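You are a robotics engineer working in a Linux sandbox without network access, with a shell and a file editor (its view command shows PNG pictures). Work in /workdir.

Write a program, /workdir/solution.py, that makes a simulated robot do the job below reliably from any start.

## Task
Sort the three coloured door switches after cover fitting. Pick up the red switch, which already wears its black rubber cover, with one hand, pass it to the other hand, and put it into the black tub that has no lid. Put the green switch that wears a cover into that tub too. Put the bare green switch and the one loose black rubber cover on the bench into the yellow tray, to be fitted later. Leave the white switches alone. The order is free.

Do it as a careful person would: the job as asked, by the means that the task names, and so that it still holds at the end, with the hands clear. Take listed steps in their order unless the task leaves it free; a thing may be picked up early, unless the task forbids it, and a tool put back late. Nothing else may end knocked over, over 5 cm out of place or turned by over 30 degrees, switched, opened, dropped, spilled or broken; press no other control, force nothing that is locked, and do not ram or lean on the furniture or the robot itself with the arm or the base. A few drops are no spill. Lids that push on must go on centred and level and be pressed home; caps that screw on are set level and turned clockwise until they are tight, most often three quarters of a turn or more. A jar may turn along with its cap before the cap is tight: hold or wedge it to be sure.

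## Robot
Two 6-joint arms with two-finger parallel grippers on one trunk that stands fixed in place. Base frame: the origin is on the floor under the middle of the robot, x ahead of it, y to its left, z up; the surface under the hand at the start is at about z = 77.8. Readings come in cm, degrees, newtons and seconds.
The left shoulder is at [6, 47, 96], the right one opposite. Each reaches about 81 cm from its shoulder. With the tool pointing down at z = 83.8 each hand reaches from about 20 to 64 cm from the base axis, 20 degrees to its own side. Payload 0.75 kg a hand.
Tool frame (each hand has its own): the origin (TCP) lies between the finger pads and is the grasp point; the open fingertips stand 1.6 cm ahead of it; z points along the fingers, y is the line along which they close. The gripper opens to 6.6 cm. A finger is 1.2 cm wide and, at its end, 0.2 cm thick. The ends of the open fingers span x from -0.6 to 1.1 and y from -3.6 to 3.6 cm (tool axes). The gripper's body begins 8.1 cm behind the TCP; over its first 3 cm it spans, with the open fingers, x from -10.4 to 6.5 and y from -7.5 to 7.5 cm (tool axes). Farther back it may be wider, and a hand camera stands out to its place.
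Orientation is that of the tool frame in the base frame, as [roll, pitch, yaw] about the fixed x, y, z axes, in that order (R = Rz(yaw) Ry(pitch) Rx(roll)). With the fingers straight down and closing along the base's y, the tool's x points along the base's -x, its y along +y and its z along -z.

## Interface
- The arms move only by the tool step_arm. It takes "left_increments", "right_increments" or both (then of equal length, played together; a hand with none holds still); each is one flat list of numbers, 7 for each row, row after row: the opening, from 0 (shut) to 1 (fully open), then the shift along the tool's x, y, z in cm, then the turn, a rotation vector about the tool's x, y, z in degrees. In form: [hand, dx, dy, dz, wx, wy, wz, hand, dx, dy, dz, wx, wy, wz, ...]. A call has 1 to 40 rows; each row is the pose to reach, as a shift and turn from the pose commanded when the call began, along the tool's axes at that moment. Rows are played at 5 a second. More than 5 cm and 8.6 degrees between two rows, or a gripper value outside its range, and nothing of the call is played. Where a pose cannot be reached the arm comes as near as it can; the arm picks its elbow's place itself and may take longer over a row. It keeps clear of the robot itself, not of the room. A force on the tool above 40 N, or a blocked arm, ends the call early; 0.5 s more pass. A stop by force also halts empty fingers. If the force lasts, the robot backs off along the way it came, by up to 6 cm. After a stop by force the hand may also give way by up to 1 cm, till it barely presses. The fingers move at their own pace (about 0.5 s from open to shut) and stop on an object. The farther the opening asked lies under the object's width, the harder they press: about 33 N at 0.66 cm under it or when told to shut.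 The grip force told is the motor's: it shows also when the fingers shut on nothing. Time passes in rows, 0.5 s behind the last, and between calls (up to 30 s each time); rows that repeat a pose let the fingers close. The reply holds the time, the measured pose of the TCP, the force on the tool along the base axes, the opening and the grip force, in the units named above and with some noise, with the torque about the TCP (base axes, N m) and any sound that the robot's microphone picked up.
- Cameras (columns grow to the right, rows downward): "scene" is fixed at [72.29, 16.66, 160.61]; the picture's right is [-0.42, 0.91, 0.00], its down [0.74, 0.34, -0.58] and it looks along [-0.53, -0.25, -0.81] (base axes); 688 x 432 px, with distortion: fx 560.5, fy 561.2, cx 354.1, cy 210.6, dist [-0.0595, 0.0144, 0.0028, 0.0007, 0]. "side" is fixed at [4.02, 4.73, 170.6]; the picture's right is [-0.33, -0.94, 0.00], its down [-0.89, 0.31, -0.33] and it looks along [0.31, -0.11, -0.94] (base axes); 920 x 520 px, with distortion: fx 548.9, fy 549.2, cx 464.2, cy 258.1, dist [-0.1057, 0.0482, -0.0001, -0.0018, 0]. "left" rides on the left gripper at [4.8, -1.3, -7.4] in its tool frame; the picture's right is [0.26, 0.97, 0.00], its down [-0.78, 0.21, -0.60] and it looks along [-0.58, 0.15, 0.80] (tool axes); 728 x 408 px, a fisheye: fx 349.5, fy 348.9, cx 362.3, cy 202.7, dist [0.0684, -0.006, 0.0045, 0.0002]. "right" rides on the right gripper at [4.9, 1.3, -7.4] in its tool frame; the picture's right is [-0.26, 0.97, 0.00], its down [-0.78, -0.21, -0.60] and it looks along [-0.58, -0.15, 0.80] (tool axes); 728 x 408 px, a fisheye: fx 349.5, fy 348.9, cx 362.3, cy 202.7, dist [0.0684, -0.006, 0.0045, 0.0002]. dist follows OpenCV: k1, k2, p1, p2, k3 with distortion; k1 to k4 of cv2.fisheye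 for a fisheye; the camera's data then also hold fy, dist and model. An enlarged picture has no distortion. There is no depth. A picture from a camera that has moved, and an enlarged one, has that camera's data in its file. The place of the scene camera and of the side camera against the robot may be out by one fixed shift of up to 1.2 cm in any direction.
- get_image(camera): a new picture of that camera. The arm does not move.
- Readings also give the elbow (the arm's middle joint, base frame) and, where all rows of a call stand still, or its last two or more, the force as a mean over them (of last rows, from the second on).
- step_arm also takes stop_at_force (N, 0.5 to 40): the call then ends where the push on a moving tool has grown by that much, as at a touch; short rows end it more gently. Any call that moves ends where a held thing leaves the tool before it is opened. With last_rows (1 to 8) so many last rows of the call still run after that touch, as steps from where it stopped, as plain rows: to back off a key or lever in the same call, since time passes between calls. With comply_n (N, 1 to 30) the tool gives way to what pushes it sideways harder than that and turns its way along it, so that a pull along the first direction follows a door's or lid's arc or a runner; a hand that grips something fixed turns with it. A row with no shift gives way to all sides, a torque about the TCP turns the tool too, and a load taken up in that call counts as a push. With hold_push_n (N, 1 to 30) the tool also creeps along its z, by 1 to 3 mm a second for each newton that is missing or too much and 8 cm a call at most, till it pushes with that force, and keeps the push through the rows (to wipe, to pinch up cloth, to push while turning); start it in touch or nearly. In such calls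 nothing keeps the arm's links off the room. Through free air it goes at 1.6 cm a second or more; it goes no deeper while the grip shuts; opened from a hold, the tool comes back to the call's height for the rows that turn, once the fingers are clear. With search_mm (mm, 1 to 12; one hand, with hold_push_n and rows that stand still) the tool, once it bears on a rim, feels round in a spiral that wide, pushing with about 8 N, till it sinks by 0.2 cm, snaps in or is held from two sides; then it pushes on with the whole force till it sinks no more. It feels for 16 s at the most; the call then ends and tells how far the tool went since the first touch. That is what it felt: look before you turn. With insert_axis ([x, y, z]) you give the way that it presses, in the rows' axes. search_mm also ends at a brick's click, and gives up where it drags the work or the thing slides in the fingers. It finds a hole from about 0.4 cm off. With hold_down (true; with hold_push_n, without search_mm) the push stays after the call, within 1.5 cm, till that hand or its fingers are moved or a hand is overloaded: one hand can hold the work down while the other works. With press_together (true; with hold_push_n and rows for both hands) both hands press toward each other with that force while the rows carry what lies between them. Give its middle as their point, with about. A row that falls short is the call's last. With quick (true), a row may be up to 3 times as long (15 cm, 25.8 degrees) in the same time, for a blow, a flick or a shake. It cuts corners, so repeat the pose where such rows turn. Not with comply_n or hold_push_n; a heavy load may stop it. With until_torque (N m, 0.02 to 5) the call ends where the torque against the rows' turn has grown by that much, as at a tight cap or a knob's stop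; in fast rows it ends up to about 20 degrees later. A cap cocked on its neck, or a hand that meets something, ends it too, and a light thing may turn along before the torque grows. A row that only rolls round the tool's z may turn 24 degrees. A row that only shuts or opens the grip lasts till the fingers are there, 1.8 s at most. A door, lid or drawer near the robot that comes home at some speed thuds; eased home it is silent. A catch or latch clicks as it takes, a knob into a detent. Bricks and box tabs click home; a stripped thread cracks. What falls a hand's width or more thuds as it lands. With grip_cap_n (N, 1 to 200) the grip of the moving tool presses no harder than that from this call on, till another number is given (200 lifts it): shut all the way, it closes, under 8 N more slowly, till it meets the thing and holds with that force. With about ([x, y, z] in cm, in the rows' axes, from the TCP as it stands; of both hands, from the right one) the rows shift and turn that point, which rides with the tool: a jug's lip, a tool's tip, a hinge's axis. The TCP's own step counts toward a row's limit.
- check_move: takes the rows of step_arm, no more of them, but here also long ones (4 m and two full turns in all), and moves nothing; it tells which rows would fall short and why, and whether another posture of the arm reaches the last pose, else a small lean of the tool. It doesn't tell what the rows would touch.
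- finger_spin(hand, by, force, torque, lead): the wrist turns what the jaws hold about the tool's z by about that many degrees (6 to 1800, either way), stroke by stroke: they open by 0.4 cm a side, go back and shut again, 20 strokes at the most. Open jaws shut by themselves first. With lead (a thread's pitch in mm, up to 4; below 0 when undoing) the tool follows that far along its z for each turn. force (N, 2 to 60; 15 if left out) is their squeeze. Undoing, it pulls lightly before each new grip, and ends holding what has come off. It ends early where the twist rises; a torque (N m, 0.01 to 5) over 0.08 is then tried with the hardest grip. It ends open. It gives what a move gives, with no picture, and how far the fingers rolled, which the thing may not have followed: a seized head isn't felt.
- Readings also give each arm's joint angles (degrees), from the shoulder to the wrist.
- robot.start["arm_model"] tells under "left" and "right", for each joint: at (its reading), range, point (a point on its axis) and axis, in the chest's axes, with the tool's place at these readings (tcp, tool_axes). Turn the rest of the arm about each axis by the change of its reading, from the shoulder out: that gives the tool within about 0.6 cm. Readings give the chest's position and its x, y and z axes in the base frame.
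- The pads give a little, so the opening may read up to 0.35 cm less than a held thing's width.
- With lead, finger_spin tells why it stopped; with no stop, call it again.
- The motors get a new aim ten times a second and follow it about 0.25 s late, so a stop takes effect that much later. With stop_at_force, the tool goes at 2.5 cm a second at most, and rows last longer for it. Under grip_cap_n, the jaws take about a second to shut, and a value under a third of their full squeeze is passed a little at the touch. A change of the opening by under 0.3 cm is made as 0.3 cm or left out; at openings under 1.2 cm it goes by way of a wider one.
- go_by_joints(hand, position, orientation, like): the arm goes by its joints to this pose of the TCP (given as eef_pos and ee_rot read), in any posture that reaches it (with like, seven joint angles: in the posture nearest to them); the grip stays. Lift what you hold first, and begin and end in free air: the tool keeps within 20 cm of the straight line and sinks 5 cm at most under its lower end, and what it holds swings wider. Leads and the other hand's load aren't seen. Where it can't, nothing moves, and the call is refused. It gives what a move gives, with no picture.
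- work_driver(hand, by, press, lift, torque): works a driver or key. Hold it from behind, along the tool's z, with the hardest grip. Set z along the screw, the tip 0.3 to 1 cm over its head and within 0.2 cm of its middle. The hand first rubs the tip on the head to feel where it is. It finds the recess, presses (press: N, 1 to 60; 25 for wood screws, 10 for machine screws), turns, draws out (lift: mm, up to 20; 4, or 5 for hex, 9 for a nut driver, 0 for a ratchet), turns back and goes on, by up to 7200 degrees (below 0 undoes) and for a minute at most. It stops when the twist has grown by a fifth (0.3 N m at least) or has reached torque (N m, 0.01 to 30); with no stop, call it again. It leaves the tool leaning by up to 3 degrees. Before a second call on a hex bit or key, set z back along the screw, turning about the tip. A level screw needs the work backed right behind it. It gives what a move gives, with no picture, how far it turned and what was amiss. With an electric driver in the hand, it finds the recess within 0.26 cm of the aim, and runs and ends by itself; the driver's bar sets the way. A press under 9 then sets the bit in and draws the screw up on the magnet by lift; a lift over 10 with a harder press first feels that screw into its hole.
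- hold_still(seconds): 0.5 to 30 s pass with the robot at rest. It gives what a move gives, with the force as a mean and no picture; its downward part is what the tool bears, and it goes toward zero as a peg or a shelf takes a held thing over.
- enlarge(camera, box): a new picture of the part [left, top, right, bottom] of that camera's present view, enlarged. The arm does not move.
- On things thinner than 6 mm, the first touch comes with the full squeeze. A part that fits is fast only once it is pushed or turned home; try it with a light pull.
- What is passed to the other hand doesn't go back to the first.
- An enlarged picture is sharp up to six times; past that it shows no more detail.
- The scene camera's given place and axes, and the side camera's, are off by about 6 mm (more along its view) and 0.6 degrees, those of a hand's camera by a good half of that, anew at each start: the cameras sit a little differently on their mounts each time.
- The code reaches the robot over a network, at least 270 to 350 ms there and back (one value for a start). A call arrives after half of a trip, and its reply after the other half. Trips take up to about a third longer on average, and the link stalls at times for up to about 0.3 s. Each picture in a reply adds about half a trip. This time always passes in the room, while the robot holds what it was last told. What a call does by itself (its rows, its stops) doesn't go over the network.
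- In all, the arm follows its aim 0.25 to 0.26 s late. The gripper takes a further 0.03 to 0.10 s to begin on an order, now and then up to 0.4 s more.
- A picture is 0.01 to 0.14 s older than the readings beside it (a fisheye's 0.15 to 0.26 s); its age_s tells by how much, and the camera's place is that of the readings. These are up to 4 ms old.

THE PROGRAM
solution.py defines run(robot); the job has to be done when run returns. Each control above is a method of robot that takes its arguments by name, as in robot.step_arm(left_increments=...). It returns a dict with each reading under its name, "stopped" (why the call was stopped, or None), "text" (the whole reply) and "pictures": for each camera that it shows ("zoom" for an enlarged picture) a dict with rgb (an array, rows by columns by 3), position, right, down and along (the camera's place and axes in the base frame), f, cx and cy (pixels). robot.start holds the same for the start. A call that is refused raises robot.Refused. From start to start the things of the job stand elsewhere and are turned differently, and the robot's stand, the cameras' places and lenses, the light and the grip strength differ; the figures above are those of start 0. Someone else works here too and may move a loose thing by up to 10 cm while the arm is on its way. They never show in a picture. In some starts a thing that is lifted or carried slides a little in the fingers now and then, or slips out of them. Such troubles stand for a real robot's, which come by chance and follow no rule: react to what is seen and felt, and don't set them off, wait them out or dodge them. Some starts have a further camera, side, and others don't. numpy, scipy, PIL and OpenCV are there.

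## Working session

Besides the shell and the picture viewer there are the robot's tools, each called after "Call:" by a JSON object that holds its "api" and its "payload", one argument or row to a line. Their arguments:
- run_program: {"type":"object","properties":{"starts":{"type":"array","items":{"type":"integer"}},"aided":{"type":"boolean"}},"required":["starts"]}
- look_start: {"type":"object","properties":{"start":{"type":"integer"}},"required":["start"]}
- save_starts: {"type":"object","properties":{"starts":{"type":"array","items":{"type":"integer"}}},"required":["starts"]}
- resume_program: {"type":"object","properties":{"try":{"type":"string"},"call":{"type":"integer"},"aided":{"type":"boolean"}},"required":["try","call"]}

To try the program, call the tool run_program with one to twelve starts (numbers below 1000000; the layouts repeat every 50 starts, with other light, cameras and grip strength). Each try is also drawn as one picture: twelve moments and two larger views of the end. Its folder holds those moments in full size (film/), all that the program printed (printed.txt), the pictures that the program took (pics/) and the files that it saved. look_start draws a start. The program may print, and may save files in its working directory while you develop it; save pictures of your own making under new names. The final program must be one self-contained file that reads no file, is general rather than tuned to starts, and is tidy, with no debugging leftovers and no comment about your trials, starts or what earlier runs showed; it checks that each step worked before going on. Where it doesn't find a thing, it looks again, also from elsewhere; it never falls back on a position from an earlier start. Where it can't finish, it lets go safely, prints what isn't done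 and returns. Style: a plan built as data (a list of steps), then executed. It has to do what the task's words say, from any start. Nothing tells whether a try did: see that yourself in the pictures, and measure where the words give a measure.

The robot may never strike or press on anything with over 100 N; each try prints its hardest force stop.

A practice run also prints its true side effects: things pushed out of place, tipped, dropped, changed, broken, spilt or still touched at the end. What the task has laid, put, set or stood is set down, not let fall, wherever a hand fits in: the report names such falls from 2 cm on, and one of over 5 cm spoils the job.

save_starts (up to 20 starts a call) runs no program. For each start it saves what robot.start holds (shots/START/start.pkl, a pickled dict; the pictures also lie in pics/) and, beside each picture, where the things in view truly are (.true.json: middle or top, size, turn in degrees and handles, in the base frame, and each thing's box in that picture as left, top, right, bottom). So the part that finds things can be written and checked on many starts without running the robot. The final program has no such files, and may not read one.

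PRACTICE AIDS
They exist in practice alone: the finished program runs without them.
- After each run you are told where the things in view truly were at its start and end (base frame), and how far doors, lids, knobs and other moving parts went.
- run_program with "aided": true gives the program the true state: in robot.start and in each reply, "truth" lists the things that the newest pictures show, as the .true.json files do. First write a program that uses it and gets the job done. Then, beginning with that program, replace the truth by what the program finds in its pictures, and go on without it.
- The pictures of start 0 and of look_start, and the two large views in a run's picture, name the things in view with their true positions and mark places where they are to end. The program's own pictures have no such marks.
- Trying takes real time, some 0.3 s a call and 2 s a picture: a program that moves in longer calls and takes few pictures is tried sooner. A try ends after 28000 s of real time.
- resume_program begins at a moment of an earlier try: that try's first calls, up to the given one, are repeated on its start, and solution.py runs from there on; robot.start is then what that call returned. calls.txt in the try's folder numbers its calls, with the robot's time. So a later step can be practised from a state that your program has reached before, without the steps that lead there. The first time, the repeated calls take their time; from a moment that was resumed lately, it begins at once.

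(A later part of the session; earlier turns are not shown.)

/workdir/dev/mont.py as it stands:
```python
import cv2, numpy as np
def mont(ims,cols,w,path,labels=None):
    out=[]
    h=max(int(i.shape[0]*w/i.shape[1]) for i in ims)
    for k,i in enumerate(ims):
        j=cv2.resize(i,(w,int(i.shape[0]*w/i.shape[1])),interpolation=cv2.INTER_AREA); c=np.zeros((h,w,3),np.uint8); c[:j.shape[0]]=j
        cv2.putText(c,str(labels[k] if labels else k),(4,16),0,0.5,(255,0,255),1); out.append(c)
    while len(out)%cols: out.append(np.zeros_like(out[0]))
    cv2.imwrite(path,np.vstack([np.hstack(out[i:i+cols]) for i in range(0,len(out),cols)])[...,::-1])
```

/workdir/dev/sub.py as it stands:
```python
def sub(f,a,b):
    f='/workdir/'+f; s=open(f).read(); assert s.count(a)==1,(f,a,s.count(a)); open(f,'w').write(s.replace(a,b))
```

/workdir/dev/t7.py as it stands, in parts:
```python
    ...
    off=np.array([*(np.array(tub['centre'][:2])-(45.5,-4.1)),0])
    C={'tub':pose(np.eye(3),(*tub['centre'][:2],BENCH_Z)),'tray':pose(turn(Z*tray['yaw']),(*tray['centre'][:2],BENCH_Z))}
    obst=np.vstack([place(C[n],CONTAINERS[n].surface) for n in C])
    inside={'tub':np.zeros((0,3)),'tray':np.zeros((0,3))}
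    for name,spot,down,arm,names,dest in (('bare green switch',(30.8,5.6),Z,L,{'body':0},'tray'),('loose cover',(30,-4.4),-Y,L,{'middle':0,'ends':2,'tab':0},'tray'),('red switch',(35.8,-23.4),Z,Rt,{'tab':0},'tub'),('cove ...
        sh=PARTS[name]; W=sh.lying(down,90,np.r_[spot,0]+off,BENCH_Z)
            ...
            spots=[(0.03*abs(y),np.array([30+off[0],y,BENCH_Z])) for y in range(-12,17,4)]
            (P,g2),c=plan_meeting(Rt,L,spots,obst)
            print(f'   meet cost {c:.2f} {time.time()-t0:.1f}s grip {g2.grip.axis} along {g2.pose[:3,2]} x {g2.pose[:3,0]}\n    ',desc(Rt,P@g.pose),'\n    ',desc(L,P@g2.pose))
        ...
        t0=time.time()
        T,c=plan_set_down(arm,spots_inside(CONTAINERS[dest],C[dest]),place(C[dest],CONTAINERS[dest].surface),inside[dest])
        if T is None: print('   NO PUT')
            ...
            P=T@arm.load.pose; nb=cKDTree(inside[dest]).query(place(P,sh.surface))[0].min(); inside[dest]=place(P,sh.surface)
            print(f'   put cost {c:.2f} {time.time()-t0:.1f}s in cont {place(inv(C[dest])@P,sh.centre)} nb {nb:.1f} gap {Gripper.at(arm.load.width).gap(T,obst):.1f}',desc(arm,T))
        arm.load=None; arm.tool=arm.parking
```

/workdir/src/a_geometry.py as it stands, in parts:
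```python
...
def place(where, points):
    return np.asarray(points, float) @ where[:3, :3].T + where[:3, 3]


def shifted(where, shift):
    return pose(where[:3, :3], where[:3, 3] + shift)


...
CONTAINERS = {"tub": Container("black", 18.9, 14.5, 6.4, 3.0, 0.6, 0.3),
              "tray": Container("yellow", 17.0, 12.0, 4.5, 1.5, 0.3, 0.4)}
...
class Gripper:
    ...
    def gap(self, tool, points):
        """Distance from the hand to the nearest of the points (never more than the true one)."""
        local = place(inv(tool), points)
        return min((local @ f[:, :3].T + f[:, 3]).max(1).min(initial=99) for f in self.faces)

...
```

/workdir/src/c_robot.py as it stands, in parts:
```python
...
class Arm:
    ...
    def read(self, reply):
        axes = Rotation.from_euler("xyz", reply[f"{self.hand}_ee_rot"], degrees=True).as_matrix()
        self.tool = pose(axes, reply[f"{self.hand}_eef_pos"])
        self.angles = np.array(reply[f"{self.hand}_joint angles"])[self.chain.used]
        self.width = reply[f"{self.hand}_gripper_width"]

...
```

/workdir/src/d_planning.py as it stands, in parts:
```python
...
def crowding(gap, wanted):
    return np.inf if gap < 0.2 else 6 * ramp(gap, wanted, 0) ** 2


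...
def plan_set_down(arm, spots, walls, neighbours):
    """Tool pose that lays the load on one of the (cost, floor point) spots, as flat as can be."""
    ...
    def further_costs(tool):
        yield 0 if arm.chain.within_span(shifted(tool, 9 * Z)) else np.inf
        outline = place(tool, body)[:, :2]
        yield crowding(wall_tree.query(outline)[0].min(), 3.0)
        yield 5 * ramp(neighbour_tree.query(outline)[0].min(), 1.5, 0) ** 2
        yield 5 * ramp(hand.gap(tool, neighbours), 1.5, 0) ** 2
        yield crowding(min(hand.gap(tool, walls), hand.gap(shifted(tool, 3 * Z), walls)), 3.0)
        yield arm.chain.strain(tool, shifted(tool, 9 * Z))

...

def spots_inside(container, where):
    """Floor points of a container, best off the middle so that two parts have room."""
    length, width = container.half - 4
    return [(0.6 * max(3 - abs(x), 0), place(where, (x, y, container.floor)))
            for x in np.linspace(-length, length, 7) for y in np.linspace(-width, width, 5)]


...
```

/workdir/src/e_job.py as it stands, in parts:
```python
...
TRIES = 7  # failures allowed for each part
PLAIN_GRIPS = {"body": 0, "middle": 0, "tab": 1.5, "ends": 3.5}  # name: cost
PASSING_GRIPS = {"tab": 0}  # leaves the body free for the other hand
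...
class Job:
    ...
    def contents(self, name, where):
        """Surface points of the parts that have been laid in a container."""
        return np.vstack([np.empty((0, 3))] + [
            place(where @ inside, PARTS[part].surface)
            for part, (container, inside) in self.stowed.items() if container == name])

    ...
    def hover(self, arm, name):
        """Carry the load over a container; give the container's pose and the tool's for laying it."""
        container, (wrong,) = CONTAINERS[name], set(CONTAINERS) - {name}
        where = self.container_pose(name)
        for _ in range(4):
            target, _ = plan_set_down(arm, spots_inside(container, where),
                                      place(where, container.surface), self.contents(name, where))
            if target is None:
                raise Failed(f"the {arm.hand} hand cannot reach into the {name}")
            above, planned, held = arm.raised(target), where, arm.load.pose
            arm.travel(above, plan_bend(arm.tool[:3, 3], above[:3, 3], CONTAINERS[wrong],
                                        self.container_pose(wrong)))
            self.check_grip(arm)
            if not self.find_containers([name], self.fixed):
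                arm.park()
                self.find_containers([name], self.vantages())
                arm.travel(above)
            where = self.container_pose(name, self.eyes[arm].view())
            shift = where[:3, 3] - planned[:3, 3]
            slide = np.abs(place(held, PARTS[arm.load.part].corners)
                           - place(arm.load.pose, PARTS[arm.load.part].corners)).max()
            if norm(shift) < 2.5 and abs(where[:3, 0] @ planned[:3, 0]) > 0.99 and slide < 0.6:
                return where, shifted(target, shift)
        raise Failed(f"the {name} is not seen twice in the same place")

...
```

```bash
cd /workdir && sed -i 's/,BENCH_Z)$/)/; s/plan_meeting(Rt,L,spots,obst)/plan_meeting(Rt,L,spots,obst,[])/; s/Gripper.at(arm.load.width).gap(T,obst)/Gripper.at(arm.load.width+1.3).gap(T,obst)/' dev/t7.py && python3 - <<'E'
s=open('/workdir/dev/t7.py').read()
s=s.replace("('red switch',(35.8,-23.4),Z,Rt,{'tab':0},'tub'),('covered green switch',(44.8,-21.4),Z,Rt,{'body':0,'tab':1},'tub')","('covered green switch',(44.8,-21.4),Z,Rt,PLAIN_GRIPS,'tub'),('red switch',(35.8,-23.4),Z,Rt,{'tab':0},'tub')").replace("{'middle':0,'ends':2,'tab':0}","PLAIN_GRIPS")
open('/workdir/dev/t7.py','w').write(s)
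E
cat dev/lib.py | head -8; python3 dev/t7.py
```

```text
import sys, glob, pickle, json, time
sys.path.insert(0,'/workdir/dev')
from mont import mont
exec(''.join(open(f).read() for f in sorted(glob.glob('/workdir/src/*.py'))))
np.set_printoptions(precision=2,suppress=True,linewidth=200)
def toolpose(r,h): return pose(Rotation.from_euler('xyz',r[h+'_ee_rot'],degrees=True).as_matrix(),r[h+'_eef_pos'])
def overlay(view,items,hid=True):
    im=np.clip(view.rgb,0,255).astype(np.uint8).copy()
===== 0 (np.float64(46.0), np.float64(-4.0)) [32.0, 19.4, 80.0] 5.0
bare green switch grasp body cost 2.70 0.0s left at [31.84  6.5  79.48] z[ 0.  0. -1.] y[0. 1. 0.] q[57. 38. 86.  0. 56. 57.]
   put cost 2.36 0.3s in cont [ 3.   -1.    1.25] nb inf gap 1.9 left at [34.82 20.02 79.88] z[ 0.  0. -1.] y[-0.87  0.5   0.  ] q[ 43.  25. 110.   0.  46. 103.]
loose cover grasp middle cost 2.08 0.0s left at [30.   -3.82 79.42] z[ 0.   -0.21 -0.98] y[-1.  0. -0.] q[ 63.  46.  71.   7.  52. 149.]
   put cost 2.96 0.3s in cont [-3.   -0.    1.45] nb 2.1 gap 1.8 left at [29.33 19.62 79.89] z[-0.15 -0.15 -0.98] y[-0.86  0.5   0.05] q[ 43.  21. 118.  18.  43.  90.]
covered green switch grasp body cost 2.86 0.0s right at [ 46.17 -20.5   79.48] z[-0.21  0.   -0.98] y[0. 1. 0.] q[31. 44. 74.  6. 72. 28.]
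   put cost 3.32 0.4s in cont [-3.63  0.    1.41] nb inf gap 1.8 right at [42.77 -5.47 79.78] z[ 0.    0.21 -0.98] y[ 1. -0. -0.] q[ 46.  46.  71.  10.  55. 130.]
red switch grasp tab cost 2.28 0.0s right at [ 35.24 -25.38  79.48] z[ 0.    0.21 -0.98] y[ 1. -0.  0.] q[ 31.  19. 123.  19.  34. 106.]
   meet cost 1.05 0.1s grip [0. 0. 1.] along [-1.  0.  0.] x [ 0.  1. -0.]
     right at [29.45 -1.9  89.78] z[-0.    0.78 -0.63] y[ 1.  0. -0.] q[ 52.  19. 113.  83.  29.  72.] 
     left at [31.6   1.55 91.84] z[-0.   -0.78 -0.63] y[-0.    0.63 -0.78] q[ 49.  19. 108.  74.  32.  -9.]
   put cost 8.75 1.2s in cont [1.82 1.63 2.86] nb 1.9 gap 1.2 left at [47.14 -2.88 83.18] z[ 0.4  -0.4  -0.83] y[0.83 0.53 0.14] q[52. 47. 67. -7. 32. -4.]
===== 1 (np.float64(46.0), np.float64(6.0)) [45.1, 29.5, 80.2] 112.0
bare green switch grasp body cost 2.70 0.0s left at [31.84 16.5  79.48] z[ 0.  0. -1.] y[0. 1. 0.] q[ 50.  26. 108.   0.  46.  50.]
   put cost 2.24 0.2s in cont [-3.    1.    1.67] nb inf gap 2.6 left at [46.22 27.37 80.3 ] z[ 0.15 -0.15 -0.98] y[ 0.01  0.99 -0.15] q[ 24.  27. 106.   7.  36.  19.]
loose cover grasp middle cost 1.65 0.0s left at [30.    5.9  79.48] z[ 0. -0. -1.] y[-1.  0. -0.] q[ 60.  37.  87.   0.  56. 150.]
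   put cost 2.61 0.2s in cont [ 3.   -1.    1.39] nb 1.8 gap 1.8 left at [45.05 32.92 79.88] z[ 0.  0. -1.] y[-0.87  0.5   0.  ] q[ 20.  28. 104.   0.  48.  80.]
covered green switch grasp tab cost 3.78 0.0s right at [ 44.24 -13.38  79.48] z[ 0.    0.21 -0.98] y[ 1. -0.  0.] q[ 38.  39.  85.  13.  49. 120.]
   put cost 8.42 1.1s in cont [-1.82 -1.63  2.82] nb inf gap 1.6 right at [43.65  5.5  82.37] z[ 0.4   0.4  -0.83] y[-0.91  0.09 -0.4 ] q[ 56.  48.  66. -12.  32. -26.]
red switch grasp tab cost 2.28 0.0s right at [ 35.24 -15.38  79.48] z[ 0.    0.21 -0.98] y[ 1. -0.  0.] q[ 43.  27. 108.  14.  38. 122.]
   meet cost 1.05 0.1s grip [0. 0. 1.] along [-1.  0.  0.] x [ 0.  1. -0.]
     right at [29.45 -1.9  89.78] z[-0.    0.78 -0.63] y[ 1.  0. -0.] q[ 52.  19. 113.  83.  29.  72.] 
     left at [31.6   1.55 91.84] z[-0.   -0.78 -0.63] y[-0.    0.63 -0.78] q[ 49.  19. 108.  74.  32.  -9.]
   put cost 5.30 0.9s in cont [ 3.63 -1.62  2.94] nb 1.7 gap 2.6 left at [49.85  4.15 83.19] z[ 0.29 -0.29 -0.91] y[ 0.52  0.85 -0.11] q[44. 45. 67.  0. 44. 14.]
===== 3 (np.float64(46.0), np.float64(1.0)) [44.3, 21.1, 80.2] -103.0
bare green switch grasp body cost 2.70 0.0s left at [31.84 11.5  79.48] z[ 0.  0. -1.] y[0. 1. 0.] q[54. 31. 98.  0. 51. 54.]
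   put cost 2.24 0.3s in cont [ 3.  -0.   1.7] nb inf gap 2.7 left at [44.67 19.23 80.12] z[-0.   -0.21 -0.98] y[-0.    0.98 -0.21] q[31. 33. 94. 14. 47. 22.]
loose cover grasp middle cost 1.88 0.0s left at [30.    0.3  79.48] z[ 0. -0. -1.] y[ 1. -0.  0.] q[ 63.  46.  71.  -0.  64. -27.]
   put cost 3.22 0.4s in cont [-3.   -1.    1.39] nb 1.5 gap 1.8 left at [43.85 24.51 79.88] z[ 0.  0. -1.] y[-0.87 -0.5   0.  ] q[ 31.  31.  98.   0.  51. 151.]
covered green switch grasp body cost 3.51 0.0s right at [ 46.17 -15.5   79.48] z[-0.21  0.   -0.98] y[0. 1. 0.] q[35. 50. 63.  7. 77. 33.]
   put cost 5.20 1.0s in cont [-3.63 -0.    2.1 ] nb inf gap 1.5 right at [42.76  1.46 81.28] z[ 0.29  0.29 -0.91] y[-0.04  0.96  0.29] q[54. 46. 70. -6. 41. 57.]
red switch grasp tab cost 2.28 0.0s right at [ 35.24 -20.38  79.48] z[ 0.    0.21 -0.98] y[ 1. -0.  0.] q[ 38.  22. 116.  17.  35. 114.]
   meet cost 1.05 0.1s grip [0. 0. 1.] along [-1.  0.  0.] x [ 0.  1. -0.]
     right at [29.45 -1.9  89.78] z[-0.    0.78 -0.63] y[ 1.  0. -0.] q[ 52.  19. 113.  83.  29.  72.] 
     left at [31.6   1.55 91.84] z[-0.   -0.78 -0.63] y[-0.    0.63 -0.78] q[ 49.  19. 108.  74.  32.  -9.]
   put cost 6.23 1.2s in cont [ 3.63 -0.    2.57] nb 3.7 gap 1.5 left at [48.63  3.   81.74] z[ 0.29 -0.29 -0.91] y[-0.96 -0.04 -0.29] q[ 46.  46.  68.  -1.  42. 136.]
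===== 5 (np.float64(50.0), np.float64(1.0)) [44.5, 28.6, 80.0] -148.0
bare green switch grasp body cost 2.70 0.0s left at [36.84 11.5  79.48] z[ 0.  0. -1.] y[0. 1. 0.] q[49. 36. 89.  0. 55. 49.]
   put cost 2.47 0.4s in cont [ 1.5  -1.    1.25] nb inf gap 3.0 left at [44.   28.2  79.88] z[ 0.  0. -1.] y[0.87 0.5  0.  ] q[ 26.  29. 102.  -0.  49. -34.]
loose cover grasp middle cost 1.89 0.0s left at [35.    1.18 79.42] z[ 0.   -0.21 -0.98] y[-1.  0. -0.] q[ 55.  43.  77.   9.  50. 140.]
   put cost 5.02 1.2s in cont [-4.5   1.    1.73] nb 2.7 gap 1.2 left at [48.48 30.51 80.21] z[ 0.21 -0.   -0.98] y[-0.85 -0.5  -0.18] q[ 23.  28. 104.  -8.  37. 149.]
covered green switch grasp tab cost 3.78 0.0s right at [ 49.24 -18.38  79.48] z[ 0.    0.21 -0.98] y[ 1. -0.  0.] q[ 29.  41.  81.  13.  53. 112.]
   put cost 8.03 1.2s in cont [-1.82  0.    1.5 ] nb inf gap 0.8 right at [46.64  1.23 79.82] z[ 0.29  0.29 -0.91] y[ 0.04 -0.96 -0.29] q[  51.   52.   61.   -3.   43. -127.]
red switch grasp tab cost 2.28 0.0s right at [ 40.24 -20.38  79.48] z[ 0.    0.21 -0.98] y[ 1. -0.  0.] q[ 33.  28. 106.  16.  41. 112.]
   meet cost 1.05 0.1s grip [0. 0. 1.] along [-1.  0.  0.] x [ 0.  1. -0.]
     right at [34.45 -1.9  89.78] z[-0.    0.78 -0.63] y[ 1.  0. -0.] q[ 46.  24. 105.  75.  34.  76.] 
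     left at [36.59  1.55 91.84] z[-0.   -0.78 -0.63] y[-0.    0.63 -0.78] q[44. 24. 99. 68. 37. -6.]
   put cost 8.07 1.2s in cont [-3.63 -3.25  2.86] nb 1.3 gap 1.4 left at [47.27 -2.17 83.18] z[ 0.4  -0.4  -0.83] y[ 0.53  0.83 -0.14] q[51. 46. 68. -6. 32. 25.]
```

```bash
cd /workdir && python3 - <<'E'
import sys; sys.path.insert(0,'dev')
from sub import sub
sub('src/d_planning.py','''        yield crowding(min(hand.gap(tool, walls), hand.gap(shifted(tool, 3 * Z), walls)), 3.0)
''','''        yield 2.5 * crowding(min(hand.gap(shifted(tool, z * Z), walls) for z in (0, 3)), 2.8)
''')
sub('src/d_planning.py','''def spots_inside(container, where):
    """Floor points of a container, best off the middle so that two parts have room."""
    length, width = container.half - 4
    return [(0.6 * max(3 - abs(x), 0), place(where, (x, y, container.floor)))
''','''def spots_inside(container, where, empty):
    """Floor points of a container; the first part is best laid off the middle, to leave room."""
    length, width = container.half - 4
    return [(empty * max(3 - abs(x), 0), place(where, (x, y, container.floor)))
''')
sub('src/e_job.py','''            target, _ = plan_set_down(arm, spots_inside(container, where),
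                                      place(where, container.surface), self.contents(name, where))
''','''            contents = self.contents(name, where)
            target, _ = plan_set_down(arm, spots_inside(container, where, not len(contents)),
                                      place(where, container.surface), contents)
''')
sub('dev/t7.py','spots_inside(CONTAINERS[dest],C[dest])','spots_inside(CONTAINERS[dest],C[dest],not len(inside[dest]))')
E
python3 dev/t7.py | grep -E "put|====="
```

```text
===== 0 (np.float64(46.0), np.float64(-4.0)) [32.0, 19.4, 80.0] 5.0
   put cost 2.60 0.5s in cont [-3.   1.   1.7] nb inf gap 2.7 left at [29.98 19.09 80.12] z[-0.21  0.   -0.98] y[ 0.98 -0.   -0.21] q[ 45.  25. 109.  10.  55. -52.]
   put cost 2.99 0.4s in cont [ 3.   -0.    1.63] nb 2.6 gap 2.3 left at [34.88 20.2  80.09] z[ 0.15 -0.15 -0.98] y[-0.99 -0.01 -0.15] q[ 43.  19. 120.   1.  29. 132.]
   put cost 3.98 0.6s in cont [-3.63 -0.    1.84] nb inf gap 2.0 right at [42.94 -3.35 80.78] z[ 0.15  0.15 -0.98] y[-0.01  0.99  0.15] q[50. 46. 68. -1. 54. 51.]
   put cost 10.87 1.3s in cont [1.82 0.   2.57] nb 2.2 gap 1.6 left at [46.81 -2.   81.74] z[ 0.29 -0.29 -0.91] y[-0.96 -0.04 -0.29] q[ 51.  52.  57.  -3.  47. 143.]
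===== 1 (np.float64(46.0), np.float64(6.0)) [45.1, 29.5, 80.2] 112.0
   put cost 2.22 0.3s in cont [-3.    1.    1.67] nb inf gap 2.6 left at [46.22 27.37 80.3 ] z[ 0.15 -0.15 -0.98] y[ 0.01  0.99 -0.15] q[ 24.  27. 106.   7.  36.  19.]
   put cost 3.29 0.7s in cont [ 3.   -1.    1.84] nb 1.9 gap 2.2 left at [45.05 32.77 80.38] z[ 0.    0.21 -0.98] y[-0.87  0.49  0.1 ] q[ 25.  30. 100. -13.  56.  93.]
   put cost 10.23 1.1s in cont [-3.63  0.    2.68] nb inf gap 1.9 right at [42.42  6.86 82.3 ] z[ 0.    0.56 -0.83] y[-1.  0.  0.] q[ 50.  54.  55.  29.  48. -56.]
   put cost 4.39 0.5s in cont [ 1.82 -0.    2.72] nb 2.2 gap 3.0 left at [47.04  7.77 82.24] z[ 0.15 -0.15 -0.98] y[-0.99 -0.01 -0.15] q[ 44.  44.  69.   0.  55. 133.]
===== 3 (np.float64(46.0), np.float64(1.0)) [44.3, 21.1, 80.2] -103.0
   put cost 2.20 0.3s in cont [ 3.  -0.   1.7] nb inf gap 2.7 left at [44.67 19.23 80.12] z[-0.   -0.21 -0.98] y[-0.    0.98 -0.21] q[31. 33. 94. 14. 47. 22.]
   put cost 3.61 0.8s in cont [-3.  -0.   1.8] nb 2.4 gap 2.5 left at [45.37 23.92 80.23] z[-0.15  0.15 -0.98] y[0.01 0.99 0.15] q[32. 40. 81. -3. 71. 33.]
   put cost 7.05 1.5s in cont [-3.63 -0.    2.1 ] nb inf gap 1.5 right at [42.76  1.46 81.28] z[ 0.29  0.29 -0.91] y[-0.04  0.96  0.29] q[54. 46. 70. -6. 41. 57.]
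   put cost 6.11 1.5s in cont [1.82 1.63 2.89] nb 2.0 gap 2.6 left at [46.67  1.57 82.98] z[ 0.29 -0.29 -0.91] y[0.96 0.04 0.29] q[ 49.  45.  69.  -2.  43. -40.]
===== 5 (np.float64(50.0), np.float64(1.0)) [44.5, 28.6, 80.0] -148.0
   put cost 2.48 0.5s in cont [ 3.   -1.    1.72] nb inf gap 2.7 left at [42.84 27.52 80.21] z[-0.15 -0.15 -0.98] y[ 0.85  0.49 -0.2 ] q[ 23.  30. 100.  13.  55. -46.]
   put cost 3.13 0.5s in cont [-3.   -0.    1.73] nb 2.6 gap 2.6 left at [46.68 30.56 80.21] z[ 0.21 -0.   -0.98] y[-0.85 -0.5  -0.18] q[ 24.  26. 108.  -8.  36. 150.]
   put cost 10.05 1.2s in cont [-3.63  0.    2.68] nb inf gap 1.9 right at [47.42  1.86 82.3 ] z[ 0.    0.56 -0.83] y[-1.  0.  0.] q[ 42.  54.  56.  32.  51. -64.]
   put cost 10.21 1.4s in cont [1.82 1.63 2.89] nb 2.9 gap 2.6 left at [51.67  1.57 82.98] z[ 0.29 -0.29 -0.91] y[0.96 0.04 0.29] q[ 45.  53.  53.   0.  50. -45.]
```

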